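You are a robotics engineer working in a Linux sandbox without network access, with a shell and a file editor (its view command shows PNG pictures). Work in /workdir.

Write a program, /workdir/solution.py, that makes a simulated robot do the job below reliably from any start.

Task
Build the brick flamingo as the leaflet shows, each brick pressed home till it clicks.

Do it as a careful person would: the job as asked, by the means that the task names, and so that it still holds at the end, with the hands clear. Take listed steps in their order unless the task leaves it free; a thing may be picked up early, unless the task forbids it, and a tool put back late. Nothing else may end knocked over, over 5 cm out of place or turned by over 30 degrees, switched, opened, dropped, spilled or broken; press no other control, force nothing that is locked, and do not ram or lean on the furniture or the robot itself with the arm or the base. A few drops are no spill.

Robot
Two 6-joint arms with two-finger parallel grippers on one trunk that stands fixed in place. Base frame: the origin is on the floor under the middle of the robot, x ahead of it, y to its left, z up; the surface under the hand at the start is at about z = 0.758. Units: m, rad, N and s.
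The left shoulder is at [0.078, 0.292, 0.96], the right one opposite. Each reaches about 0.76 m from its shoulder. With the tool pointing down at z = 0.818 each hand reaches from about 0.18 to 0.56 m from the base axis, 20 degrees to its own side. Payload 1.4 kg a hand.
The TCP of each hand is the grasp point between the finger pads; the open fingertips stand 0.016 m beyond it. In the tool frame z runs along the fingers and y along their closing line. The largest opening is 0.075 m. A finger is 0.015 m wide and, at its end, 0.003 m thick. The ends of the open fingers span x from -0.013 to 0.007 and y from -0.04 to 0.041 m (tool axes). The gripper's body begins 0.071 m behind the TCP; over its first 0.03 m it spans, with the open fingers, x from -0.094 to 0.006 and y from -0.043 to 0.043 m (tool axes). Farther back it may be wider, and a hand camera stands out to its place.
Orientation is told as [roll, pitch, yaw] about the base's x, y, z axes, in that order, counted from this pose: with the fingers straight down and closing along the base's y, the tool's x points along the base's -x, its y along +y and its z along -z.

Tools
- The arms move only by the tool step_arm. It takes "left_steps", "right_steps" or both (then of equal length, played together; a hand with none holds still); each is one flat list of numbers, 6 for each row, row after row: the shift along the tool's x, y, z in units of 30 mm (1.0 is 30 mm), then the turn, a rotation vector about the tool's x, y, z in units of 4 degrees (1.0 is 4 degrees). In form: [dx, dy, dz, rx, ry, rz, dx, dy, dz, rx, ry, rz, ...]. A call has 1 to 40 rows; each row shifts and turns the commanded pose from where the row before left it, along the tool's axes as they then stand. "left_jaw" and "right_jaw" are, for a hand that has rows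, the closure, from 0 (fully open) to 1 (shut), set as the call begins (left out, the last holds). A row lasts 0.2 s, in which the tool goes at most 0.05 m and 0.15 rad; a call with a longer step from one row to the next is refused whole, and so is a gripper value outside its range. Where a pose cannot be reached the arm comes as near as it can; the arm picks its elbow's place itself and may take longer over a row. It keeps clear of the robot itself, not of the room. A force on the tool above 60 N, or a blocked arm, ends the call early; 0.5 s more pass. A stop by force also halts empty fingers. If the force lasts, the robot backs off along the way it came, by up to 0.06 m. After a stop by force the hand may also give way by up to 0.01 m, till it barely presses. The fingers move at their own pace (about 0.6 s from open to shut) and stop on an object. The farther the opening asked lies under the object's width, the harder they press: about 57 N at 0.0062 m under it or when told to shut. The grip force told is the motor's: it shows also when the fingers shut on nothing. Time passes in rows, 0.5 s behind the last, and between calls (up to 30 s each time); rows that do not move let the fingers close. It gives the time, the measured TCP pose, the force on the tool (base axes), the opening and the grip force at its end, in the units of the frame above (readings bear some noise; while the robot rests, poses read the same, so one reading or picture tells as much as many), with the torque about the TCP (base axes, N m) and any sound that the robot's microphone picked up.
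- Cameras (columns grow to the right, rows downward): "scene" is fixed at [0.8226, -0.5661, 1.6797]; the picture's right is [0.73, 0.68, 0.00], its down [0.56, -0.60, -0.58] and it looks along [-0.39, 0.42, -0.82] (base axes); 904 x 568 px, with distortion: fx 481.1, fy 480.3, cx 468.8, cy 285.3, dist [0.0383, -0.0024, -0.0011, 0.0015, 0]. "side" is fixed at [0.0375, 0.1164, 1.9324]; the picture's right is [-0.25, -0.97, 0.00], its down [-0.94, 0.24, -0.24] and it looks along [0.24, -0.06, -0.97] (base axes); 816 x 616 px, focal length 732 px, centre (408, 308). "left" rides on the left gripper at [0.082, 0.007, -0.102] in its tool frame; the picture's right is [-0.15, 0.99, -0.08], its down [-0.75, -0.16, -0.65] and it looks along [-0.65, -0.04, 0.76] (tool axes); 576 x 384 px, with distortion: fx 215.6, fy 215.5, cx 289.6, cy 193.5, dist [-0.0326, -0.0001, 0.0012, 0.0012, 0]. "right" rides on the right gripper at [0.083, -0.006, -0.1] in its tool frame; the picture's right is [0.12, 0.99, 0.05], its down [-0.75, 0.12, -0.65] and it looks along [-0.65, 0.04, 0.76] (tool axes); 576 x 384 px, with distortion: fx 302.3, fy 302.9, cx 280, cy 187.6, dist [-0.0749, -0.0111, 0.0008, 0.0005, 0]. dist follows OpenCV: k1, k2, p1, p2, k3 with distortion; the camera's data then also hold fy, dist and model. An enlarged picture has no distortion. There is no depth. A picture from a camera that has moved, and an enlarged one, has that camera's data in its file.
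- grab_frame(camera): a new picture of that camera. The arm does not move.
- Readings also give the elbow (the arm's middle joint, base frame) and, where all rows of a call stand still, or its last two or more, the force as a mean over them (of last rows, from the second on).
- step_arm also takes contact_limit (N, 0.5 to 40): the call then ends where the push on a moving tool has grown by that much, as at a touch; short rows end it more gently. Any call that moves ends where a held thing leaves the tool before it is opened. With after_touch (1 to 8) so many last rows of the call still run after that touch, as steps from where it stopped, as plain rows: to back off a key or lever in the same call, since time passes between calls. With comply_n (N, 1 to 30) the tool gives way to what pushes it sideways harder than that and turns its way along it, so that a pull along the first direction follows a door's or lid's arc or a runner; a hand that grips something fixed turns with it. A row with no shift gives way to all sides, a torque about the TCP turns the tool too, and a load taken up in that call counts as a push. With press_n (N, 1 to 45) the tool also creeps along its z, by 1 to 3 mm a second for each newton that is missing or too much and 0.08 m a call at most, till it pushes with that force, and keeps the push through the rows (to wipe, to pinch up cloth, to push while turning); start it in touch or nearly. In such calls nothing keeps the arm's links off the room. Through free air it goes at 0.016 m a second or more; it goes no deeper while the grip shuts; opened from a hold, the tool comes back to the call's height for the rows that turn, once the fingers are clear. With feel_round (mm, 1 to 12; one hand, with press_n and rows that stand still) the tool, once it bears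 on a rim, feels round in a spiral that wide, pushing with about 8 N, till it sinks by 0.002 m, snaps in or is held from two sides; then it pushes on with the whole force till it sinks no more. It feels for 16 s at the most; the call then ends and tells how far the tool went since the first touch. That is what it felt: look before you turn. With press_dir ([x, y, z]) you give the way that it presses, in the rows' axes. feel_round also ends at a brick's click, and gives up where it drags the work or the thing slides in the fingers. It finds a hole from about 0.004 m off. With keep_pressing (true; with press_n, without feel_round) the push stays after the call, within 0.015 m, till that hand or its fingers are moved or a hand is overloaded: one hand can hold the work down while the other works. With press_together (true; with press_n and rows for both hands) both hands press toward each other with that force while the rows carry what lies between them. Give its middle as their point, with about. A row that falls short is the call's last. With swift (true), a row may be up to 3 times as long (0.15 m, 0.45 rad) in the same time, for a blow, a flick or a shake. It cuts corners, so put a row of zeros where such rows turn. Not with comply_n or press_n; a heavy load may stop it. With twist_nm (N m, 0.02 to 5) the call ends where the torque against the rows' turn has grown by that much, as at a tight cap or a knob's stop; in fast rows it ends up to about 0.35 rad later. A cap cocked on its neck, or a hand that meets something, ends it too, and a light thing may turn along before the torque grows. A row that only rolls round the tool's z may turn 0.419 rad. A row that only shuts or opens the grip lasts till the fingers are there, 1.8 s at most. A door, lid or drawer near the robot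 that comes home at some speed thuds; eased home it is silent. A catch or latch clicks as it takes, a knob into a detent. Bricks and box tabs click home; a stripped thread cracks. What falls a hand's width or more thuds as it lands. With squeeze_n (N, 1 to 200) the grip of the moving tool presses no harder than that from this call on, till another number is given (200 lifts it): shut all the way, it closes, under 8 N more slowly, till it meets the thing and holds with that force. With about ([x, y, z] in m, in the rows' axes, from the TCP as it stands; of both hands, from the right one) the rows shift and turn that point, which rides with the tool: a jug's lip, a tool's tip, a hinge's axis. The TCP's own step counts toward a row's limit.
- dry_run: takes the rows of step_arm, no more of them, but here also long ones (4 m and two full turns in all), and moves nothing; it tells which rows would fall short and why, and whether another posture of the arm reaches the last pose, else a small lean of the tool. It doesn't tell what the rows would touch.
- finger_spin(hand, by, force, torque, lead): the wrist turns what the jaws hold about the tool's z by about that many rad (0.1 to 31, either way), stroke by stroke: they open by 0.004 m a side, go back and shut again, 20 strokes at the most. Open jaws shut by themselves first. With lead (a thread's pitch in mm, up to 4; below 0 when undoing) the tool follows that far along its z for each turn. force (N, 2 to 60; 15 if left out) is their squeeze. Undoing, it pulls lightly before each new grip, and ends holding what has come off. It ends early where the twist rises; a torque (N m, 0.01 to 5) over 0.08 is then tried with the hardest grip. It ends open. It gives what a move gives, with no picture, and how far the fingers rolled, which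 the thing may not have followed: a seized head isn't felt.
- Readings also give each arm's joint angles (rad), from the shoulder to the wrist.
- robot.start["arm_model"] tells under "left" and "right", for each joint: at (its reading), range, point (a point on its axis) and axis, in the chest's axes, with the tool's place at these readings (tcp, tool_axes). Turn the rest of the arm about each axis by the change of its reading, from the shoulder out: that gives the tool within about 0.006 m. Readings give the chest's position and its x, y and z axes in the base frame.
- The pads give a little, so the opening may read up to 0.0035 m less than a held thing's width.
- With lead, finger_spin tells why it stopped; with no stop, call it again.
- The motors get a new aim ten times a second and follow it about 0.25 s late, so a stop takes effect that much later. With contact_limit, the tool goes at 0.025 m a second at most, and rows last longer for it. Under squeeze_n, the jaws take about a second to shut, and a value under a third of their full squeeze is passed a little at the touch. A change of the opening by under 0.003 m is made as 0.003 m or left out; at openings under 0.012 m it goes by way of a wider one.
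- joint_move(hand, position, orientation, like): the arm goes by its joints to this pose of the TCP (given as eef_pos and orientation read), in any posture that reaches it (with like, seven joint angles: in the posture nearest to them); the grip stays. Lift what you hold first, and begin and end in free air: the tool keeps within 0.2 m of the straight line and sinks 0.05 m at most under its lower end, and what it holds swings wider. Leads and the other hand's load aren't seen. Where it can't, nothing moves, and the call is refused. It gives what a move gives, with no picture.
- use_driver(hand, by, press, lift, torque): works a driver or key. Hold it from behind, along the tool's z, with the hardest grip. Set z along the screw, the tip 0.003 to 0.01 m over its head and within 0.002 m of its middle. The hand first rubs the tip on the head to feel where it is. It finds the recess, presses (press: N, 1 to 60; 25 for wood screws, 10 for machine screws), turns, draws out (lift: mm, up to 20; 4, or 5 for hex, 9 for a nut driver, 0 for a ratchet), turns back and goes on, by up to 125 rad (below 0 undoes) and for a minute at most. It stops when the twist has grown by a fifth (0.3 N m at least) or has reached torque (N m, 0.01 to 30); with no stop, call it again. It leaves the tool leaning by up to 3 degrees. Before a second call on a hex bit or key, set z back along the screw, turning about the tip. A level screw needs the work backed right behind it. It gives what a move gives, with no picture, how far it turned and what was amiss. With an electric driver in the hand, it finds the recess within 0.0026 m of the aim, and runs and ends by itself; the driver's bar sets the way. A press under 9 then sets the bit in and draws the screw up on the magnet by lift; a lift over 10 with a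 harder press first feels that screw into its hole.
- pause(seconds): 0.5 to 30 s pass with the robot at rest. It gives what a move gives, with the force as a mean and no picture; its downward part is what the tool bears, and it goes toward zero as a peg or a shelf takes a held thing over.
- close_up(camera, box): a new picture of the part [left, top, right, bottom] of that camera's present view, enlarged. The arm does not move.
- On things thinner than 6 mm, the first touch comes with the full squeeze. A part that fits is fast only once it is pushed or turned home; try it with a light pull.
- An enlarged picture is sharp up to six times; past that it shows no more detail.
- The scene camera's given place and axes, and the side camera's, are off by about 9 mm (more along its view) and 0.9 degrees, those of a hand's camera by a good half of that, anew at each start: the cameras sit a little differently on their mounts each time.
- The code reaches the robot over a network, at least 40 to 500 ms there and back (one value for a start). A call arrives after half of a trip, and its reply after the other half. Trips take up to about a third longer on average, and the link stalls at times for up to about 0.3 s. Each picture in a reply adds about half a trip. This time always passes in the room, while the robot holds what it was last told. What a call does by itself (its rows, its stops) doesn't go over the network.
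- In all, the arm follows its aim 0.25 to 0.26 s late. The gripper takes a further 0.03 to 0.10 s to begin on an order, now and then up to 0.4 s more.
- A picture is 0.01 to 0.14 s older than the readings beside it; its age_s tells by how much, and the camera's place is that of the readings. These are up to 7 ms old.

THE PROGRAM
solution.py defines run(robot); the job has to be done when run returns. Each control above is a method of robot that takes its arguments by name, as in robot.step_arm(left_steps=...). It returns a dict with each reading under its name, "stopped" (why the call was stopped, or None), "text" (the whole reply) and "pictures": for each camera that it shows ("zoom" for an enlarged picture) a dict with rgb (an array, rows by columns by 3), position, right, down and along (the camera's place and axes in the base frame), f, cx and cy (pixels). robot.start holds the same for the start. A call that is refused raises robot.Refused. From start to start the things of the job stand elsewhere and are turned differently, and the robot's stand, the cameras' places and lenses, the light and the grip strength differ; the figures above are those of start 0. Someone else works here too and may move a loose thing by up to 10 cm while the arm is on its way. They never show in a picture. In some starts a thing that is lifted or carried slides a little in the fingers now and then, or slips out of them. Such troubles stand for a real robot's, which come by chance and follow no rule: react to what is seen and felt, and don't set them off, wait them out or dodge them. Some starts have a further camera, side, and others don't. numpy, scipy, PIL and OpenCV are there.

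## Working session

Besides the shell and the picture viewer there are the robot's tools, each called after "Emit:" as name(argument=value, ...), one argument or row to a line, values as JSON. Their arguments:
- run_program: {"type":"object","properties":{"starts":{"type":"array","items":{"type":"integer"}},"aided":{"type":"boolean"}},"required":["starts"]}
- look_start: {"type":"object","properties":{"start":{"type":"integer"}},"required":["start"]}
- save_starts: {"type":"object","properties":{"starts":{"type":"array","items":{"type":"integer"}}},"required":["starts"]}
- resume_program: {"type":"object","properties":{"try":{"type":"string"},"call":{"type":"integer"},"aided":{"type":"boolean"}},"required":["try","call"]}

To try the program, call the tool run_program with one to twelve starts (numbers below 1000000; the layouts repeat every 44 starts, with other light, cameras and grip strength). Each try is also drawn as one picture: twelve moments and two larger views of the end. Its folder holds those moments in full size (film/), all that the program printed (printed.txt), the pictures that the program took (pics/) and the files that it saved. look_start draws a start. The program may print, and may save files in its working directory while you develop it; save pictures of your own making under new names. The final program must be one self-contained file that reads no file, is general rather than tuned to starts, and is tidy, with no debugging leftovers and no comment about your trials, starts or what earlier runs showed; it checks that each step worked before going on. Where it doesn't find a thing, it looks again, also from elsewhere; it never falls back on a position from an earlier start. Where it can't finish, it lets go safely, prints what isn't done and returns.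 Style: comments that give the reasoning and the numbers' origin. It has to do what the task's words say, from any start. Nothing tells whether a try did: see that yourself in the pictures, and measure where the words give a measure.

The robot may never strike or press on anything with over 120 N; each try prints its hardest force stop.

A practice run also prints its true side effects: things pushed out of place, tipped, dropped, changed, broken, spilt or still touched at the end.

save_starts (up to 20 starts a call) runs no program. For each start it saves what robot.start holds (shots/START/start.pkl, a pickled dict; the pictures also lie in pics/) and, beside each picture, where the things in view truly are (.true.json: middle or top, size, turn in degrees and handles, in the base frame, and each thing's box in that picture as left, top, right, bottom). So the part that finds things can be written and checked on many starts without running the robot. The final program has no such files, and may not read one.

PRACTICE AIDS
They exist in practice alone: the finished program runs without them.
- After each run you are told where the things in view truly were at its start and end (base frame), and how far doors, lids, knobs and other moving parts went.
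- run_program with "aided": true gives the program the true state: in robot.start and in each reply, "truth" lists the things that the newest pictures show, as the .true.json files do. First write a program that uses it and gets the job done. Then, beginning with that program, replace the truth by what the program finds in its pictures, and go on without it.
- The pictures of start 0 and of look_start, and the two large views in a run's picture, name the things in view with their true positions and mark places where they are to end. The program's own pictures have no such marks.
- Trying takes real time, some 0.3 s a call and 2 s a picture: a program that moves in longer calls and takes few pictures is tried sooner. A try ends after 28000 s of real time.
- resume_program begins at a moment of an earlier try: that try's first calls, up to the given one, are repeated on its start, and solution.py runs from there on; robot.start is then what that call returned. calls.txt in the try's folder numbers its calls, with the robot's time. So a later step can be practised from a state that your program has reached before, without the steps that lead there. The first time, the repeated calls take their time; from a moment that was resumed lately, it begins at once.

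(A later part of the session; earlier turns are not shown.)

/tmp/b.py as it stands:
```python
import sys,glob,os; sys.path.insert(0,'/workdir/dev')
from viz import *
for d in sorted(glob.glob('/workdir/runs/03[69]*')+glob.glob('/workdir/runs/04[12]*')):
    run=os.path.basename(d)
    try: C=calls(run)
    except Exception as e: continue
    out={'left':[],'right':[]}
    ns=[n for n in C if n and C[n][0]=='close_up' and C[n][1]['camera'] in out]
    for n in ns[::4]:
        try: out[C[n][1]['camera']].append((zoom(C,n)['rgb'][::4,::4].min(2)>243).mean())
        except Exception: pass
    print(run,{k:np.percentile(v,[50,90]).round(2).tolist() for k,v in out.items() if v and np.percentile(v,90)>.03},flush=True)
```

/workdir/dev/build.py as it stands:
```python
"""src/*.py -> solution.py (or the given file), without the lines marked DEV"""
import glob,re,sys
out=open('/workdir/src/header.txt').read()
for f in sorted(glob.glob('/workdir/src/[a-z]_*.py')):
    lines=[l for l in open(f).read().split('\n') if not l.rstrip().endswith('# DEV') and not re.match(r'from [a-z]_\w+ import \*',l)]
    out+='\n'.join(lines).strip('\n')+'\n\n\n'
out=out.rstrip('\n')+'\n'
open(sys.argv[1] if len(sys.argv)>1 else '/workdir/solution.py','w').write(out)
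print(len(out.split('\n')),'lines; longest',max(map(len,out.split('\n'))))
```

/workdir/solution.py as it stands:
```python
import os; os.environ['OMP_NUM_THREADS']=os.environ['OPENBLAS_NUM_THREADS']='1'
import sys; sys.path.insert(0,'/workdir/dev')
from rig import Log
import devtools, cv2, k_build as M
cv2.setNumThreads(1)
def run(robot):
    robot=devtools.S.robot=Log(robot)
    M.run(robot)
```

```bash
cd /workdir; grep -n "as why" src/*.py; python3 dev/build.py /tmp/b.py; python3 dev/lint.py /tmp/b.py; wc /tmp/b.py; sed -n 1,430p /tmp/b.py
```

```text
src/e_arm.py:207:            except Interrupted as why:       # the jolt of a brick that snaps home can set off the force stop
src/e_arm.py:234:        except self.robot.Refused as why:
src/i_look.py:49:        except Interrupted as why:
src/k_build.py:199:        except self.mishaps as why:
src/k_build.py:390:        except self.mishaps as why:
src/k_build.py:453:        except GiveUp as why:
2587 lines; longest 132
unused []
unused in edges {'eye'}
unused in fitting {'arm'}
  2586  16835 134079 /tmp/b.py
"""Builds the leaflet's brick flamingo on its base plate.

The arms are soft and read some millimetres and degrees wrong, while a brick
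has to meet its studs within a millimetre. So whatever matters is measured in
the hand cameras' pictures, by fitting the known shapes to their edges.

1. Survey. The fingers show how each camera sits on its hand, and views of the
   base plate from many postures give the joints' zero errors. Then the
   leaflet, the trays and other clutter are mapped and the bricks are found.
2. For each brick, in the leaflet's order, an arm and a grip are chosen that
   suit both where it lies and where it goes. If there is none, it is put down
   and taken anew on the way, or first drawn nearer.
3. The brick is lined up over its studs, from pictures that show both, set down
   and pushed ever harder till it is heard to click and seen to be down.
4. If a joint was heard to spring meanwhile, the model is pressed together again.

Every step is checked. One that went wrong raises Interrupted, upon which the
hand is lifted clear and the work is planned anew from what is then seen.
Units are metres, radians and newtons; frames are 4 x 4 matrices.
"""

import contextlib
import itertools
import re

import cv2
import numpy as np
from scipy import optimize
from scipy.spatial import ConvexHull
from scipy.spatial.transform import Rotation

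MM = 0.001
DEG = np.pi / 180
EX, EY, EZ = np.eye(3)


# ----------------------------------------------------------------------------
# Rigid frames (4 x 4 matrices)
# ----------------------------------------------------------------------------

def frame(rotation=None, position=(0, 0, 0)):
    T = np.eye(4)
    if rotation is not None:
        T[:3, :3] = rotation
    T[:3, 3] = position
    return T


def shift(x=0.0, y=0.0, z=0.0):
    return frame(position=(x, y, z))


def turn(rotvec):
    return frame(cv2.Rodrigues(np.asarray(rotvec, float))[0])


def spin(axis, angle):
    """A turn about a unit axis, or a stack of them for an array of angles."""
    cross = np.zeros((4, 4))
    cross[:3, :3] = np.cross(np.eye(3), axis)
    angle = np.asarray(angle)[..., None, None]
    return np.eye(4) + np.sin(angle) * cross + (1 - np.cos(angle)) * (cross @ cross)


def rotvec_of(T):
    return Rotation.from_matrix(T[:3, :3]).as_rotvec()


def inv(T):
    return np.linalg.inv(T)


def apply(T, points):
    """Points moved by a frame; a stack of frames gives a stack of point sets."""
    place = T[:3, 3] if T.ndim == 2 else T[..., None, :3, 3]
    return np.asarray(points) @ np.swapaxes(T[..., :3, :3], -1, -2) + place


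def unit(v):
    return v / (np.linalg.norm(v, axis=-1, keepdims=True) + 1e-12)


def norm(v):
    return float(np.linalg.norm(v))


def bell(vectors, width):
    return np.exp(-np.square(vectors / width).sum(-1))


def cheapest(costs):
    return np.unravel_index(np.argmin(costs), np.shape(costs))


def lattice(*axes):
    """All combinations of the given values, one in each row."""
    return np.stack(np.meshgrid(*axes, indexing="ij"), -1).reshape(-1, len(axes)).astype(float)


def from_twist(v):
    """Frame from six numbers: a shift and a rotation vector."""
    return frame(turn(v[3:])[:3, :3], v[:3])


def to_twist(T):
    return np.r_[T[:3, 3], rotvec_of(T)]


def yaw_of(T):
    return np.arctan2(T[1, 0], T[0, 0])


def tilt_of(T):
    return float(np.arccos(np.clip(T[2, 2], -1, 1)))


def upright(T):
    return shift(*T[:3, 3]) @ spin(EZ, yaw_of(T))


def wrap(angle, period=2 * np.pi):
    return (angle + period / 2) % period - period / 2


def straight_way(*frames):
    """Closely spaced frames from the first, which is left out, through the others."""
    way = []
    for A, B in zip(frames, frames[1:]):
        twist = to_twist(inv(A) @ B)
        count = int(max(norm(twist[:3]) / (15 * MM), norm(twist[3:]) / (8 * DEG))) + 1
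        way += [A @ from_twist(twist * (k + 1) / count) for k in range(count)]
    return np.array(way)


# ----------------------------------------------------------------------------
# Arm kinematics
# ----------------------------------------------------------------------------

FINGERS_DOWN = frame(np.diag([-1.0, 1.0, -1.0]))   # the pose that reads [0, 0, 0]


class Kinematics:
    """One arm: swing, shoulder, elbow, wrist pitch, wrist side, roll.

    Angles count from the posture with the upper arm upright, the forearm ahead
    and the fingers down. The lengths are those of robot.start["arm_model"].
    """

    AXES = np.array([EZ, EY, EY, EY, EX, EZ])

    def __init__(self, model, chest):
        used = [0, 1, 3, 4, 5, 6]                    # the third joint is fixed
        zero = np.array([0, 0, 1, 1, 1, 0]) * np.pi / 2
        T, points, limits = frame(position=chest), [], []
        for j, reading, own_axis in zip(used, zero, self.AXES):
            axis, point = np.array(model["axis"][j]), np.array(model["point"][j])
            points.append(apply(T, point))
            sign = np.sign(T[:3, :3] @ axis @ own_axis)
            limits.append(np.sort(sign * (np.array(model["range"][j]) - reading)))
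            T = T @ shift(*point) @ turn(axis * (reading - model["at"][j])) @ shift(*-point)
        self.points, self.limits = np.array(points), np.array(limits)
        self.home = shift(*apply(T, model["tcp"])) @ FINGERS_DOWN
        swing, shoulder, elbow, wrist, side, _ = self.points
        self.base = np.r_[swing[:2], shoulder[2]]
        self.shoulder_out = shoulder[0] - swing[0]
        self.upper, self.fore = norm(elbow - shoulder), norm(wrist - elbow)
        self.fore_angle = np.arctan2(*(wrist - elbow)[[0, 2]])
        self.wrist_drop = wrist[2] - side[2]
        self.wrist_in_tool = apply(inv(self.home), np.r_[wrist[:2], side[2]])

    def links(self, q):
        """How each link has moved from the zero posture; q may be a stack."""
        T, out = np.eye(4), []
        for angle, axis, point in zip(np.moveaxis(q, -1, 0), self.AXES, self.points):
            T = T @ shift(*point) @ spin(axis, angle) @ shift(*-point)
            out.append(T)
        return out

    def forward(self, q):
        return self.links(q)[-1] @ self.home

    def torques(self, q, point, force):
        """What the joints must give for the hand to push with a force at a point."""
        return np.array([np.cross(apply(link, on_axis) - point, link[:3, :3] @ axis) @ force
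                         for link, axis, on_axis in zip(self.links(q), self.AXES, self.points)])

    def inverse(self, T):
        """Joint angles for a tool frame or a stack of them; out of reach the
        elbow comes out straight."""
        R = T[..., :3, :3]
        w = T[..., :3, 3] + R @ self.wrist_in_tool - self.base
        swing = np.arctan2(w[..., 1], w[..., 0])
        c, s = np.cos(swing)[..., None], np.sin(swing)[..., None]
        M = R * [-1, 1, -1]
        ahead, left = c * M[..., 0, :] + s * M[..., 1, :], c * M[..., 1, :] - s * M[..., 0, :]
        pitch = np.arctan2(ahead[..., 2], M[..., 2, 2])
        side = -np.arcsin(np.clip(left[..., 2], -1, 1))
        roll = np.arctan2(left[..., 0], left[..., 1])
        r = np.hypot(w[..., 0], w[..., 1]) - self.shoulder_out + self.wrist_drop * np.sin(pitch)
        z = w[..., 2] + self.wrist_drop * np.cos(pitch)
        cosine = (r * r + z * z - self.upper ** 2 - self.fore ** 2) / (2 * self.upper * self.fore)
        bend = np.arccos(np.clip(cosine, -1, 1))
        shoulder = np.arctan2(r, z) - np.arctan2(self.fore * np.sin(bend),
                                                 self.upper + self.fore * np.cos(bend))
        elbow = bend - self.fore_angle
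        return np.stack([swing, shoulder, elbow, pitch - shoulder - elbow, side, roll], -1)


# ----------------------------------------------------------------------------
# Brick shapes
# ----------------------------------------------------------------------------

# Twice the usual toy-brick grid; stud and lip sizes are measured in close-ups.
PITCH = 16 * MM
BRICK_HEIGHT = 19.2 * MM
PLATE_HEIGHT = 6.4 * MM
PLAY = 0.3 * MM                # a brick's side stands this far inside its grid cell ...
ROUND_PLAY = 0.4 * MM          # ... and a round one's this far
STUD_HEIGHT = 4.2 * MM
STUD_RADIUS = 4.8 * MM
STUD_BEVEL = 0.2 * MM
HOLE_RADIUS = 3.1 * MM
SLOPE_LIP = 7.1 * MM           # upright rim at the foot of a slope
EDGE_STEP = 1.3 * MM           # spacing of the points that stand for an edge


class Convex:
    """A convex solid, kept as the planes of its faces."""

    def __init__(self, corners):
        self.corners = np.asarray(corners, float)
        self.planes = np.unique(ConvexHull(self.corners).equations.round(7), axis=0)

    def hides(self, points, eye):
        """Which of the lines of sight from eye to the points pass through it."""
        height = points @ self.planes[:, :3].T + self.planes[:, 3] + 0.02 * MM
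        rate = (eye - points) @ self.planes[:, :3].T
        t = -height / np.where(np.abs(rate) < 1e-12, 1e-12, rate)
        enter = np.where(rate < 0, t, 0).max(1)
        leave = np.where(rate >= 0, t, 1).min(1)
        return enter < leave


class Cylinders:
    """Upright cylinders of one size."""

    def __init__(self, centres, radius, bottom, top):
        self.centres = np.asarray(centres, float).reshape(-1, 2)
        self.radius, self.bottom, self.top = radius, bottom, top

    def hides(self, points, eye):
        ray = eye - points
        rise = np.where(np.abs(ray[:, 2]) < 1e-9, 1e-9, ray[:, 2])
        ends = (np.array([[self.bottom + 0.02 * MM], [self.top - 0.02 * MM]]) - points[:, 2]) / rise
        enter, leave = np.maximum(ends.min(0), 0), np.minimum(ends.max(0), 1)
        hidden = np.zeros(len(points), bool)
        k = np.flatnonzero(enter < leave)
        dx, dy = (self.centres[:, i] - points[k, i, None] for i in (0, 1))
        rx, ry = ray[k, :1], ray[k, 1:2]
        t = np.clip((dx * rx + dy * ry) / (rx * rx + ry * ry + 1e-12), enter[k, None], leave[k, None])
        hidden[k] = (np.hypot(dx - t * rx, dy - t * ry) < self.radius - 0.05 * MM).any(1)
        return hidden

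    def rims(self, height, radius=None):
        """Points and tangents of a level circle on each cylinder."""
        radius = radius or self.radius
        count = 4 * int(round(2 * np.pi * radius / EDGE_STEP / 4))
        angle = (np.arange(count) + 0.5) * 2 * np.pi / count
        outward = np.c_[np.cos(angle), np.sin(angle), np.zeros(count)]
        middles = np.c_[self.centres, np.full(len(self.centres), height)]
        points = (middles[:, None] + radius * outward).reshape(-1, 3)
        return points, np.tile(np.cross(EZ, outward), (len(middles), 1))

    def flanks(self, eye):
        """Points and tangents of the upright outlines as seen from eye."""
        toward = eye[:2] - self.centres
        ratio = np.minimum(self.radius / (np.linalg.norm(toward, axis=1, keepdims=True) + 1e-9), 1)
        toward = unit(toward)
        across = toward[:, ::-1] * [-1, 1] * np.sqrt(1 - ratio ** 2)
        feet = np.vstack([self.centres + self.radius * (toward * ratio + s * across) for s in (1, -1)])
        heights = np.arange(self.bottom + EDGE_STEP, self.top - EDGE_STEP / 2, EDGE_STEP)
        points = np.c_[np.repeat(feet, len(heights), 0), np.tile(heights, len(feet))]
        return points, np.tile(EZ, (len(points), 1))


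def straight_edge(a, b):
    count = max(1, int(round(norm(b - a) / EDGE_STEP)) - 1)
    share = (np.arange(count)[:, None] + 1) / (count + 1)
    return a + share * (b - a), np.tile(unit(b - a), (count, 1))


class Shape:
    """A kind of brick. Its frame lies in the middle of its underside, z up
    through the studs and x along the flamingo; a slope falls toward +x."""

    def __init__(self, name, colour, nx, ny, height=BRICK_HEIGHT, form="box"):
        self.name, self.colour, self.height, self.form = name, colour, height, form
        self.build = nx, ny, height, form
        self.half = a, b = np.array([nx, ny]) * PITCH / 2 - (ROUND_PLAY if form == "round" else PLAY)
        self.symmetry = 1 if form == "slope" else 4 if nx == ny else 2
        self.turns = spin(EZ, np.arange(self.symmetry) * 2 * np.pi / self.symmetry)   # all look alike
        columns = range(1 if form == "slope" else nx)
        centres = [((i - (nx - 1) / 2) * PITCH, (j - (ny - 1) / 2) * PITCH)
                   for i in columns for j in range(ny)]
        self.studs = Cylinders(centres, STUD_RADIUS, height, height + STUD_HEIGHT)
        if form == "round":
            self.body = Cylinders([0, 0], a, 0, height)
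            edges = [self.body.rims(0), self.body.rims(height)]
            self.corners = np.vstack([points[::3] for points, _ in edges])
        else:
            profile = [(-a, 0), (a, 0), (a, height), (-a, height)]
            if form == "slope":
                profile[2:3] = [(a, SLOPE_LIP), (0, height)]
            near, far = (np.array([(x, y, z) for x, z in profile]) for y in (-b, b))
            edges = [straight_edge(p, q) for p, q in zip(near, far)]
            edges += [straight_edge(side[i - 1], side[i]) for side in (near, far)
                      for i in range(len(profile))]
            self.corners = np.vstack([near, far])
            self.body = Convex(self.corners)
        self.body_points = sum(len(points) for points, _ in edges)
        edges += [self.studs.rims(height), self.studs.rims(self.studs.top, HOLE_RADIUS),
                  self.studs.rims(self.studs.top - STUD_BEVEL, STUD_RADIUS - STUD_BEVEL)]
        self.points, self.tangents = (np.vstack(part) for part in zip(*edges))
        self.middle = np.array([0, 0, height / 2])
        self.sole = lattice(np.linspace(-a, a, nx + 1), np.linspace(-b, b, ny + 1), [0])
        self.reach = float(np.linalg.norm(self.corners[:, :2], axis=1).max())

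    def solids(self, T):
        """Corners of the body and of a box round the studs."""
        low, high = self.studs.centres.min(0) - STUD_RADIUS, self.studs.centres.max(0) + STUD_RADIUS
        return [apply(T, self.corners), apply(T, lattice(*zip(low, high), [self.studs.top]))]

    def hides(self, points, eye):
        return self.body.hides(points, eye) | self.studs.hides(points, eye)

    def edges(self, eye):
        """Points and tangents of the edges that can be seen from eye, and
        which of them belong to studs."""
        points, tangents = self.points, self.tangents
        on_stud = np.arange(len(points)) >= self.body_points
        if self.form == "round":
            flank, upright = self.body.flanks(eye)
            points, tangents = np.vstack([points, flank]), np.vstack([tangents, upright])
            on_stud = np.r_[on_stud, np.zeros(len(flank), bool)]
        seen = ~self.hides(points, eye)
        return points[seen], tangents[seen], on_stud[seen]


def nearest_turn(shape, T, reference):
    """Of the frames that describe the same brick, the one most like the reference."""
    return max(T @ shape.turns, key=lambda option: option[:3, 0] @ reference[:3, 0])


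class Finger:
    """One finger in the tool's axes, with its pad in the plane y = 0."""

    # Measured in the hand cameras' pictures (mm): the outline that they see,
    # up the outer edge, over the tip and down the pad's far edge ...
    OUTLINE = [(5.5, 7.5, -7), (6.3, 2.9, 16), (6.3, 0, 16), (-4.8, 0, 16), (-18.6, 0, 0), (-39, 1.8, -20)]
    # ... and cross-sections as (z, far x, thickness); the near side is at x = 6.5.
    SECTIONS = [(16, -5, 3), (-7, -26, 8), (-40, -66, 26)]

    def __init__(self, side):
        nodes = np.array(self.OUTLINE) * [MM, side * MM, MM]
        edges = [straight_edge(a, b) for a, b in zip(nodes, nodes[1:])]
        self.points, self.tangents = (np.vstack(part) for part in zip(*edges))
        rings = [[(x, y, z + 0.5) for x in (7, far - 0.5) for y in (-0.3, thick + 0.5)]
                 for z, far, thick in self.SECTIONS]
        self.pieces = [Convex(np.array(a + b) * [MM, side * MM, MM]) for a, b in zip(rings, rings[1:])]

    def hides(self, points, eye):
        return np.any([piece.hides(points, eye) for piece in self.pieces], axis=0)


class Jaws:
    """Both fingers at a given opening, in the tool's frame."""

    FINGERS = {side: Finger(side) for side in (1, -1)}

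    def __init__(self, gap):
        self.placed = [(finger, side * gap / 2 * EY) for side, finger in self.FINGERS.items()]

    def hides(self, points, eye):
        return np.any([finger.hides(points - at, eye - at) for finger, at in self.placed], axis=0)

    def edges(self, eye):
        points = np.vstack([finger.points + at for finger, at in self.placed])
        return points, np.vstack([finger.tangents for finger, _ in self.placed]), np.zeros(len(points), bool)


BASE = Shape("base plate", "blue", 10, 6, PLATE_HEIGHT)
GREEN_PLATE = Shape("green 2x2 plate", "green", 2, 2, PLATE_HEIGHT)
ORANGE_ROUND = Shape("orange round brick", "orange", 2, 2, form="round")
PINK_6 = Shape("pink 2x6 brick", "pink", 6, 2)
PINK_4 = Shape("pink 2x4 brick", "pink", 4, 2)
PINK_3 = Shape("pink 2x3 brick", "pink", 3, 2)
PINK_ROUND = Shape("pink round brick", "pink", 2, 2, form="round")
PINK_PLATE = Shape("pink 2x2 plate", "pink", 2, 2, PLATE_HEIGHT)
WHITE_SLOPE = Shape("white slope", "white", 2, 2, form="slope")
RED_SLOPE = Shape("red slope", "red", 2, 2, form="slope")
BLACK_SLOPE = Shape("black slope", "black", 2, 2, form="slope")
WHITE_1 = Shape("white 1x2 brick", "white", 1, 2)
SHAPES = (BASE, GREEN_PLATE, ORANGE_ROUND, PINK_6, PINK_4, PINK_3, PINK_ROUND, PINK_PLATE,
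          WHITE_SLOPE, RED_SLOPE, BLACK_SLOPE, WHITE_1)


def slot_of(shape, column, row, layer, turned=False):
    """A brick and its frame on the base plate, from the first stud that it covers."""
    nx, ny = shape.build[:2]
    place = (column + nx / 2 - 5) * PITCH, (row + ny / 2 - 3) * PITCH, PLATE_HEIGHT + layer * BRICK_HEIGHT
    return shape, shift(*place) @ spin(EZ, np.pi * turned)


# The leaflet, one line for each of its steps. Of two neighbours in one step,
# the one that leaves the fingers more room goes on first.
FLAMINGO = [
    (BASE, np.eye(4)),
    slot_of(GREEN_PLATE, 0, 0, 0),
    slot_of(ORANGE_ROUND, 3, 2, 0), slot_of(ORANGE_ROUND, 6, 2, 0),
    slot_of(ORANGE_ROUND, 3, 2, 1), slot_of(ORANGE_ROUND, 6, 2, 1),
    slot_of(PINK_6, 2, 2, 2),
    slot_of(WHITE_SLOPE, 2, 2, 3, turned=True), slot_of(PINK_4, 4, 2, 3),
    slot_of(PINK_ROUND, 6, 2, 4), slot_of(RED_SLOPE, 4, 2, 4, turned=True),
    slot_of(PINK_ROUND, 6, 2, 5),
    slot_of(PINK_3, 6, 2, 6),
    slot_of(WHITE_1, 6, 2, 7), slot_of(BLACK_SLOPE, 7, 2, 7),
    slot_of(PINK_PLATE, 6, 2, 8),
]
```

```bash
cd /workdir; sed -n 430,900p /tmp/b.py
```

```text
# ----------------------------------------------------------------------------
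# Pictures, and fitting shapes to their edges
# ----------------------------------------------------------------------------

def told_frame(data):
    """A camera's frame as its data give it: x right, y down, z along the view."""
    axes = np.array([data["right"], data["down"], data["along"]], float).T
    return frame(Rotation.from_matrix(axes).as_matrix(), data["position"])


def picture_from(data, camera=None, screens=()):
    centre = data["cx"] - 0.5, data["cy"] - 0.5        # counted from the first pixel's middle
    return Picture(data["rgb"], data["f"], centre, told_frame(data) if camera is None else camera, screens)


class Picture:
    """An undistorted picture."""

    def __init__(self, rgb, f, centre, camera, screens=()):
        self.rgb = np.asarray(rgb, np.float32)
        self.size = np.array(self.rgb.shape[1::-1])
        self.f, self.centre = f, np.asarray(centre, float)
        self.camera = camera                  # best known frame of the camera in the room
        self.screens = list(screens)          # (solid, frame in the camera) of what rides in front
        self.cache = {}
        # Where the picture is burnt out no edge can show, so its absence counts for little.
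        self.legible = np.float32(np.where(self.smooth(0.8).min(2) > 243, 0.2, 1))

    def project(self, points):
        return points[..., :2] / np.maximum(points[..., 2:], 1e-3) * self.f + self.centre

    def rays(self, pixels):
        xy = (np.asarray(pixels, float) - self.centre) / self.f
        return np.concatenate([xy, np.ones_like(xy[..., :1])], -1)

    def inside(self, pixels, margin=2):
        return ((pixels >= margin) & (pixels <= self.size - 1 - margin)).all(-1)

    def smooth(self, sigma):
        if sigma not in self.cache:
            self.cache[sigma] = cv2.GaussianBlur(self.rgb, (0, 0), sigma)
        return self.cache[sigma]

    def faint(self, brightness):
        """The colour change per pixel at which an edge begins to count."""
        return 1.2 + 0.012 * brightness

    def directions(self, spread):
        """Edge direction at each pixel as (cos, sin) of twice its angle, so that
        light-to-dark equals dark-to-light; near zero where there is no edge."""
        key = ("directions", spread)
        if key not in self.cache:
            image = self.smooth(0.8)
            gx, gy = (cv2.Scharr(image, -1, *d, scale=1 / 32) for d in ((1, 0), (0, 1)))
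            xx, yy, xy = (gx * gx).sum(2), (gy * gy).sum(2), (gx * gy).sum(2)
            power = xx + yy
            scale = 0.6 * power + 0.4 * cv2.GaussianBlur(power, (0, 0), 1.5)
            scale += (1.5 * self.faint(image.mean(2))) ** 2
            field = np.dstack([(xx - yy) / scale, 2 * xy / scale])
            self.cache[key] = cv2.GaussianBlur(field, (0, 0), spread) if spread else field
        return self.cache[key]


def sample(image, pixels):
    """Image values at an (n, m, 2) array of pixel positions."""
    return cv2.remap(image, np.asarray(pixels, np.float32), None, cv2.INTER_LINEAR,
                     borderMode=cv2.BORDER_REPLICATE)


class Outline:
    """The visible edges of a rigid group of bricks.

    parts: (shape, frame in the group) pairs; pose: the group in the camera
    frame; screens: (solid, frame in the camera) pairs that may stand in front.
    """

    def __init__(self, picture, parts, pose, screens=(), most=2500):
        self.picture = picture
        eye, found = inv(pose)[:3, 3], []
        for index, (shape, T) in enumerate(parts):
            points, tangents, on_stud = shape.edges(apply(inv(T), eye))
            found.append((apply(T, points), tangents @ T[:3, :3].T, on_stud,
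                          np.full(len(points), index)))
        points, tangents, on_stud, part = (np.concatenate(column) for column in zip(*found))
        keep = np.flatnonzero(picture.inside(picture.project(apply(pose, points))))
        others = [(solid, inv(pose) @ T) for solid, T in [*screens, *picture.screens]]
        for solid, T in others + (list(parts) if len(parts) > 1 else []):
            keep = keep[~solid.hides(apply(inv(T), points[keep]), apply(inv(T), eye))]
        self.share = len(keep) / max(len(points), 1)
        if len(keep) > most:
            keep = keep[np.linspace(0, len(keep) - 1, most).astype(int)]
        self.points, self.tangents = points[keep], tangents[keep]
        self.on_stud, self.part = on_stud[keep], part[keep]

    def __len__(self):
        return len(self.points)

    def draw(self, pose):
        """Pixels, edge normals, and weights that discount foreshortened edges."""
        X, t = apply(pose, self.points), self.tangents @ pose[:3, :3].T
        along = t[:, :2] - X[:, :2] / X[:, 2:] * t[:, 2:]
        weight = np.minimum(np.linalg.norm(along, axis=1), 1)
        return self.picture.project(X), unit(along)[:, ::-1] * [1, -1], weight

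    def agreement(self, pose, offsets=((0, 0),), spread=0):
        """How well each point's edge direction matches the picture's, from -1
        to 1, for each pixel offset; and the points' weights."""
        pixels, normals, weight = self.draw(pose)
        field = sample(self.picture.directions(spread), pixels[:, None] + np.asarray(offsets))
        nx, ny = normals[:, :1], normals[:, 1:]
        return field[..., 0] * (nx * nx - ny * ny) + field[..., 1] * 2 * nx * ny, weight

    def score(self, pose, chosen=slice(None)):
        """Mean agreement: about 0 by chance, above 0.4 for a good fit."""
        if len(self.points[chosen]) < 10:
            return 0.0
        match, weight = self.agreement(pose)
        weight *= sample(self.picture.legible, [self.draw(pose)[0]])[0]
        return float(weight[chosen] @ match[chosen, 0] / weight[chosen].sum())

    def slide(self, pose, radius, step=2.0):
        """The best (score, pose) among shifts across the view within radius (m)."""
        if len(self) < 10:
            return 0.0, pose
        middle = apply(pose, self.points.mean(0))
        reach = max(radius * self.picture.f / middle[2], step)
        grid = np.arange(-int(reach / step), int(reach / step) + 1) * step
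        offsets = np.stack(np.meshgrid(grid, grid), -1).reshape(-1, 2)
        offsets = offsets[np.hypot(*offsets.T) <= reach + step / 2]
        match, weight = self.agreement(pose, offsets, step / 2)
        scores = weight @ match / weight.sum()
        best = int(scores.argmax())
        return float(scores[best]), shift(*offsets[best] * middle[2] / self.picture.f) @ pose

    def nearby_edges(self, pixels, normals, reach):
        """Offsets along each normal at which the picture has an edge, with
        their strengths between 0 and 1."""
        steps = np.arange(-reach - 2, reach + 3, dtype=float)
        line = pixels[:, None] + steps[:, None] * normals[:, None]
        side = normals[:, None, ::-1] * [1.2, -1.2]
        image = self.picture.smooth(0.7)
        left, middle, right = (sample(image, line + k * side) for k in (-1, 0, 1))
        profile = (left + middle + right) / 3
        slope = np.linalg.norm(profile[:, 2:] - profile[:, :-2], axis=2) / 2
        before, here, after = slope[:, :-2], slope[:, 1:-1], slope[:, 2:]
        crosswise = np.linalg.norm(right - left, axis=2)[:, 2:-2] / 2.4
        faint = self.picture.faint(profile[:, 2:-2].mean(2))
        strength = here ** 2 / (here ** 2 + 3 * crosswise ** 2 + (1.5 * faint) ** 2)
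        strength *= ((here > before) & (here >= after)) * strength
        strength *= np.sqrt(here / (here.max(1, keepdims=True) + 1e-6))
        fraction = (before - after) / (2 * np.minimum(before - 2 * here + after, -1e-6))
        return steps[2:-2] + np.clip(fraction, -0.5, 0.5), strength


def belief(*spreads):
    """Information matrix for standard deviations of a frame's six freedoms."""
    return np.diag(1 / np.square(np.hstack([np.broadcast_to(s, 3) for s in spreads])))


class Fit:
    """Refines the pose of a group of bricks until its edges lie on the picture's.

    prior is a (pose, information) pair in the group's own axes. Each round
    looks for edges near the drawn ones and narrows how far they may be off.
    """

    def __init__(self, picture, parts, pose, screens=(), prior=None, blur=3.0):
        expected, trust = prior or (pose, belief(20 * MM, 10 * DEG))
        self.pose, self.outline = pose, Outline(picture, parts, pose, screens)
        for count, width in enumerate(np.geomspace(blur, 0.7, 5)):
            if count == 3:
                self.outline = Outline(picture, parts, self.pose, screens)
            if len(self.outline) < 20:
                break
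            self.improve(width, expected, trust)
        self.score = self.outline.score(self.pose)
        # Summed over the edges, so that a whole brick beats a part of itself.
        self.evidence = (self.score - 0.4) * len(self.outline)

    def improve(self, width, expected, trust):
        outline = self.outline
        pixels, normals, weight = outline.draw(self.pose)
        offsets, strength = outline.nearby_edges(pixels, normals, int(2 * width + 2))
        X = apply(self.pose, outline.points)
        push = np.c_[normals, -(normals * X[:, :2]).sum(1) / X[:, 2]] * outline.picture.f / X[:, 2:]
        push = push @ self.pose[:3, :3]
        J = np.c_[push, np.cross(outline.points, push)]
        # Neighbouring points share their errors (bevels, shadows), so each
        # counts as if it were uncertain by a pixel plus 0.3 mm.
        weight = weight / (1 + width ** 2 / 2 + (0.3 * MM * outline.picture.f / X[:, 2]) ** 2)
        to_prior, step = to_twist(inv(self.pose) @ expected), np.zeros(6)
        for _ in range(6):
            chance = strength * np.exp(-0.5 * ((offsets - (J @ step)[:, None]) / width) ** 2)
            chance /= chance.sum(1, keepdims=True) + 0.15
            information = J.T @ (J * (weight * chance.sum(1))[:, None])
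            pull = J.T @ (weight * (chance * offsets).sum(1))
            step = np.linalg.solve(information + trust, pull + trust @ to_prior)
        self.pose = self.pose @ from_twist(step)


# ----------------------------------------------------------------------------
# Finding bricks: studs first, then the shape that carries them
# ----------------------------------------------------------------------------

WORK_AREA = np.array([[0.10, -0.80], [0.92, 0.80]])   # the table within the arms' reach
MAP_STEP = 0.6 * MM                                   # pixel size of the view from above

# Hue (degrees), saturation, and logarithm of the brightness against the surroundings:
# as the cameras usually show them, and how much light and colour cast make them vary.
COLOURS = {"pink": [(-22, 0.42, 0), (13, 0.08, 0.35)], "red": [(1, 0.81, -0.61), (8, 0.12, 0.35)],
           "orange": [(22, 0.85, -0.33), (6, 0.15, 0.35)], "green": [(75, 0.72, -0.43), (10, 0.13, 0.35)],
           "blue": [(208, 0.45, -0.2), (12, 0.1, 0.35)], "white": [(30, 0.1, 0.22), (110, 0.09, 0.3)],
           "black": [(30, 0.12, -1.42), (110, 0.11, 0.3)]}
FORMS = list({shape.build: shape for shape in SHAPES[1:]}.values())     # one of each, whatever its colour


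def on_level(picture, pixels, height):
    """Where the rays through these pixels meet a level plane."""
    rays = unit(picture.rays(pixels)) @ picture.camera[:3, :3].T
    eye = picture.camera[:3, 3]
    return eye + rays * (height - eye[2]) / np.minimum(rays[..., 2:], -0.3)


def lens(f, centre):
    return np.array([[f, 0, centre[0]], [0, f, centre[1]], [0, 0, 1]])


def from_above(picture, height, area):
    """The picture as its camera would take it when turned straight down, where
    all stud tops at this height are circles of one size. None if it shows
    nothing of the area."""
    seen = on_level(picture, lattice(*[np.linspace(0, n, 5) for n in picture.size]), height)[:, :2]
    low, high = np.maximum(seen.min(0), area[0]), np.minimum(seen.max(0), area[1])
    if (high - low).min() < 2 * PITCH:
        return None
    eye = picture.camera[:3, 3]
    camera = frame(np.diag([1.0, -1.0, -1.0]), eye)
    f, centre = (eye[2] - height) / MAP_STEP, np.array([eye[0] - low[0], high[1] - eye[1]]) / MAP_STEP
    warp = lens(picture.f, picture.centre) @ (inv(picture.camera) @ camera)[:3, :3] @ inv(lens(f, centre))
    source = picture.smooth(0.7) if picture.f > 1.5 * f else picture.rgb
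    rgb = cv2.warpPerspective(source, warp, tuple(((high - low) / MAP_STEP).astype(int)),
                              flags=cv2.INTER_LINEAR | cv2.WARP_INVERSE_MAP)
    return Picture(rgb, f, centre, camera)


def find_studs(view):
    """Middles and strengths of the double rings that hollow studs show from
    above; the middles as x + iy, in pixels from the point under the camera."""
    y, x = np.mgrid[-11:12, -11:12]
    radius, angle = np.hypot(x, y), np.arctan2(y, x)
    rings = sum(np.exp(-0.5 * ((radius - r / MAP_STEP) / 0.7) ** 2) / r
                for r in (STUD_RADIUS - STUD_BEVEL, HOLE_RADIUS - STUD_BEVEL))
    field = view.directions(0)
    match = sum(cv2.filter2D(field[..., k] * view.legible, -1, rings * wave(2 * angle))
                for k, wave in enumerate((np.cos, np.sin))) / cv2.filter2D(view.legible, -1, rings)
    rows, columns = np.nonzero((match > 0.33) & (match == cv2.dilate(match, np.ones((21, 21)))))
    return (np.c_[columns, rows] - view.centre) @ [1, -1j], match[rows, columns]


def stud_grids(studs, strength):
    """Groups of studs that stand on one square grid, each as {cell: stud's index}."""
    pitch = PITCH / MAP_STEP
    pairs = np.argwhere(np.triu(np.abs(np.abs(studs[:, None] - studs) / pitch - 1) < 0.17))
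    taken = set()
    for i, j in sorted(pairs, key=lambda pair: -strength[pair].min()):
        if i in taken or j in taken:
            continue
        grid, queue, step = {0j: i, 1 + 0j: j}, [0j, 1 + 0j], studs[j] - studs[i]
        for cell in queue:
            for way in (1, 1j, -1, -1j):
                here = studs[grid[cell]]
                ahead = here - studs[grid[cell - way]] if cell - way in grid else step * way
                miss = np.abs(studs - here - ahead)
                if cell + way not in grid and miss.min() < 0.17 * pitch and miss.argmin() not in grid.values():
                    grid[cell + way] = miss.argmin()
                    queue.append(cell + way)
        if len(grid) > 2:
            taken.update(grid.values())
        yield grid


def kind_of(form, outline, pose):
    """Of the bricks with this form, the one whose colour lies inside the outline; or None."""
    picture, pixels = outline.picture, outline.draw(pose)[0]
    rim = pixels[~outline.on_stud]
    inside, around = (sample(picture.rgb, [rim + share * (rim.mean(0) - rim) for share in shares])
                      for shares in ((0.1, 0.2, 0.35), (-0.3, -0.6)))
    # A face that mirrors a lamp looks pale, so only the darker half counts. That may
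    # lie in deep shade, which the studs never do.
    faces, studs = inside[inside.sum(2) <= np.median(inside.sum(2))], sample(picture.rgb, [pixels[outline.on_stud]])[0]
    rgb, around = (np.median(faces, 0) + np.median(studs, 0)) / 2, np.median(around, (0, 1))
    # Burnt out, orange turns yellow and pink turns white; the studs' hollows keep their tint.
    hollows = picture.project(apply(pose, form.studs.rims(form.studs.top, HOLE_RADIUS / 2)[0]))
    tint = rgb if rgb.max() < 240 else np.quantile(sample(picture.rgb, [hollows])[0], 0.2, 0)
    hue, saturation, _ = cv2.cvtColor(np.float32([[tint]]) / 255, cv2.COLOR_RGB2HSV)[0, 0]
    values = np.array([wrap(hue - 60, 360) + 60, saturation, np.log((rgb.mean() + 1) / (around.mean() + 1))])
    odd = {name: np.square((values - usual) / spread).sum() for name, (usual, spread) in COLOURS.items()}
    kind = min((kind for kind in SHAPES if kind.build == form.build), key=lambda kind: odd[kind.colour])
    return kind if odd[kind.colour] < min(*odd.values(), 17) + 8 else None


def placements(grid, studs, strength, view, forms):
    """The (shape, frame in the room) pairs that would explain a grid of studs."""
    options = []
    for shape in forms:
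        own = shape.studs.centres @ [1, 1j]
        cells = np.round((own - own[0]) / PITCH)
        for way in (1, 1j, -1, -1j)[:4 // shape.symmetry]:
            for origin in {seen - cell * way for seen in grid for cell in cells}:
                pairs = [(k, grid[at]) for k, at in enumerate(origin + cells * way) if at in grid]
                if len(pairs) >= 2:
                    mine, theirs = np.array(pairs).T
                    support = strength[theirs].sum() - 0.3 * len(pairs) - 0.1 * (len(own) - len(pairs))
                    options.append((support, shape, own[mine], studs[theirs]))
    options.sort(key=lambda option: -option[0])
    for support, shape, own, seen in options[:8]:
        if support > options[0][0] - 0.3:
            # The grid's apparent size tells how far below the camera it lies.
            gain, origin = np.linalg.lstsq(np.vander(own, 2), seen, rcond=None)[0]
            middle = origin / abs(gain)
            place = view.camera[:3, 3] + [middle.real, middle.imag, -view.f / abs(gain) - shape.studs.top]
            yield shape, shift(*place) @ turn(EZ * np.angle(gain))


class Sighting:
    """A brick as one picture shows it; its shape is None where the picture doesn't bear it out."""

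    def __init__(self, picture, form, guess):
        pose = inv(picture.camera) @ guess
        trust = belief(15 * MM, np.array([6, 6, 10]) * DEG)
        self.fit = fit = Fit(picture, [(form, np.eye(4))], pose, prior=(pose, trust))
        self.pose, self.evidence = picture.camera @ fit.pose, fit.evidence
        self.score = min(fit.outline.score(fit.pose, part) for part in (fit.outline.on_stud, ~fit.outline.on_stud))
        # Seen edge-on, any long line would pass for a row of studs.
        steep = unit(inv(fit.pose)[:3, 3] - form.height * EZ)[2] > np.sin(24 * DEG)
        good = self.score > 0.5 and steep and fit.outline.share > 0.45
        self.shape = kind_of(form, fit.outline, fit.pose) if good else None


def at_height(picture, guess, height):
    """The guess moved along its line of sight to this height; None if that is far.
    From afar a grid's size says little; the table's height says more."""
    eye = picture.camera[:3, 3]
    ray = guess[:3, 3] - eye
    if abs(height - guess[2, 3]) < 0.12 * abs(ray[2]) and unit(ray)[2] < -0.4:
        return frame(guess[:3, :3], eye + ray * (height - eye[2]) / ray[2])
    return None


def recognise(picture, table, area=WORK_AREA):
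    """All bricks that lie studs up in a picture, best first."""
    view = from_above(picture, table + 22 * MM, area)
    if view is None:
        return []
    studs, strength = find_studs(view)
    found = []
    for grid in stud_grids(studs, strength):
        ranked = []
        for shape, guess in placements(grid, studs, strength, view, FORMS if len(grid) <= 16 else []):
            guess = at_height(picture, guess, np.clip(guess[2, 3], table - 8 * MM, table + 12 * MM))
            if guess is not None:
                pose = inv(picture.camera) @ guess
                score, pose = Outline(picture, [(shape, np.eye(4))], pose, most=400).slide(pose, 1 * MM, 1.5)
                ranked.append((score, shape, picture.camera @ pose))
        ranked.sort(key=lambda option: -option[0])
        tried = [Sighting(picture, shape, guess) for score, shape, guess in ranked[:4]
                 if score > max(0.2, 0.6 * ranked[0][0])]
        found += sorted((sighting for sighting in tried if sighting.shape), key=lambda sighting: sighting.evidence)[-1:]
    return sorted(found, key=lambda sighting: -sighting.evidence)


def locate(picture, parts, guess, radius, screens=(), trust=None):
    """Fit a group of bricks that lies within radius of a guessed frame in the room."""
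    pose = inv(picture.camera) @ guess
    step = max(2.0, radius * picture.f / pose[2, 3] / 12)
    pose = Outline(picture, parts, pose, screens, most=700).slide(pose, radius, step)[1]
    prior = None if trust is None else (pose, trust)
    rough = Fit(picture, parts, pose, screens, prior, blur=max(3.0, 1.2 * MM * picture.f / pose[2, 3]))
    return Fit(picture, parts, rough.pose, screens, prior, blur=1.5)


def locate_level(picture, parts, guess, radius, screens=()):
    """The same, but held level at first, so that it can't tip till one edge passes for the next."""
    level = locate(picture, parts, guess, radius, screens, belief(10 * MM, np.array([0.1, 0.1, 5]) * DEG))
    return Fit(picture, parts, level.pose, screens, blur=1.5)


def locate_brick(picture, shape, guess, radius):
    """One stud off, most edges of a long brick still match; so those places are tried, too."""
    parts, most = [(shape, np.eye(4))], (shape.build[0] - 1) // 2
    fit = max((find(picture, parts, guess, radius) for find in (locate_level, locate)), key=lambda option: option.score)
    others = [Fit(picture, parts, fit.pose @ shift(studs * PITCH)) for studs in range(-most, most + 1) if studs]
    return max([fit] + [other for other in others if other.score > fit.score], key=lambda option: option.evidence)


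def best_fit(fits, enough):
    """The first of the fits that scores well enough, or else the best."""
    tried = []
    for fit in fits:
        tried.append(fit)
        if fit.score > enough:
            break
    return max(tried, key=lambda fit: fit.score)


def recognise_build(picture, table, parts, like, screens=()):
    """The fit of the base plate and the parts on it, wherever in the picture; or None."""
    view = from_above(picture, table + BASE.studs.top, WORK_AREA)
    if view is None:
        return None
    studs, strength = find_studs(view)
    guesses = [at_height(picture, guess, np.clip(guess[2, 3], table - 30 * MM, table + 30 * MM))
               for grid in stud_grids(studs, strength) if len(grid) > 12
               for _, guess in placements(grid, studs, strength, view, [BASE])]
    fits = [locate(picture, parts, nearest_turn(BASE, guess, like) @ way, 2 * MM, screens)
            for guess in guesses if guess is not None for way in BASE.turns[:1 + (len(parts) > 2)]]
    fits.append(locate(picture, parts, like, 10 * MM, screens))
    fits = [fit for fit in fits if tilt_of(picture.camera @ fit.pose) < 35 * DEG]      # not its drawing on the leaflet
    # One stud off, most studs still match; the plate's rim does not.
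    rims = [fit.outline.score(fit.pose, ~fit.outline.on_stud) for fit in fits]
    good = [(fit.score + rim, fit) for fit, rim in zip(fits, rims) if min(fit.score, rim) > 0.62]
    return max(good, key=lambda option: option[0])[1] if good else None


# ----------------------------------------------------------------------------
# An arm with its hand camera
# ----------------------------------------------------------------------------

WIDEST = 75 * MM
ROW_UNITS = np.repeat([30 * MM, 4 * DEG], 3)
# Measured on the arm: how far each joint trails its command while it slides
# (rad), and how hard it pushes for a given lead (N m / rad).
FRICTION = np.array([4.3, 14, 9, 6, 7, 8]) * 1e-3
STIFFNESS = np.array([80, 80, 80, 10, 10, 10])
# Drawn in and 0.25 m over the table, the hand is clear of everything on it.
HOME = np.array([0, -0.08, 0.13, -0.2, 0, 0])
# The middle of what the camera sees past the fingers lies this far off the tool's z.
CLEAR_VIEW = 21 * DEG
# Middle and half size of the beam that carries the arms, of a shoulder and of the mast, from pictures.
TRUNK = np.array([[(0, 0, 0.83), (0.16, 0.432, 0.03)], [(0, 0.3, 1), (0.115, 0.045, 0.2)],
                  [(0, 0, 1.3), (0.03, 0.03, 0.45)]])
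# Points 15 mm under the wrist's motors, from where their axes cross (tool axes, unrolled).
WRIST = lattice(np.linspace(-0.09, 0.035, 6), [-0.033, 0, 0.033], [0.045])
KEEP_OFF = 20 * MM        # the robot refuses to go much nearer to itself


class Interrupted(Exception):
    """A step did not go as planned; look again and plan anew."""


def zoom_box(data, points, margin):
    """The part of a camera's view that shows these points (in the camera's frame)."""
    size = np.array(np.shape(data["rgb"])[1::-1], float)
    lens = np.array([[data["f"], 0, data["cx"]], [0, data.get("fy", data["f"]), data["cy"]], [0, 0, 1]])
    ahead = np.c_[np.clip(points[:, :2] / np.maximum(points[:, 2:], 1e-3), -1.4, 1.4), np.ones(len(points))]
    pixels = cv2.projectPoints(ahead, np.zeros(3), np.zeros(3), lens,
                               np.array(data.get("dist", np.zeros(5)), float))[0][:, 0]
    low, high = np.clip(pixels.min(0), 0, size), np.clip(pixels.max(0), 0, size)
    half = size * np.clip(margin * ((high - low) / size).max(), 1 / 6, 1) / 2
    middle = np.clip((low + high) / 2, half, size - half)
    return [float(v) for v in np.r_[middle - half, middle + half]]


def ball(middle, radius):
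    return middle + radius * np.vstack([np.eye(3), -np.eye(3)])


def around(shape, T, margin):
    return np.vstack([ball(corner, margin) for corner in apply(T, shape.corners)])
```

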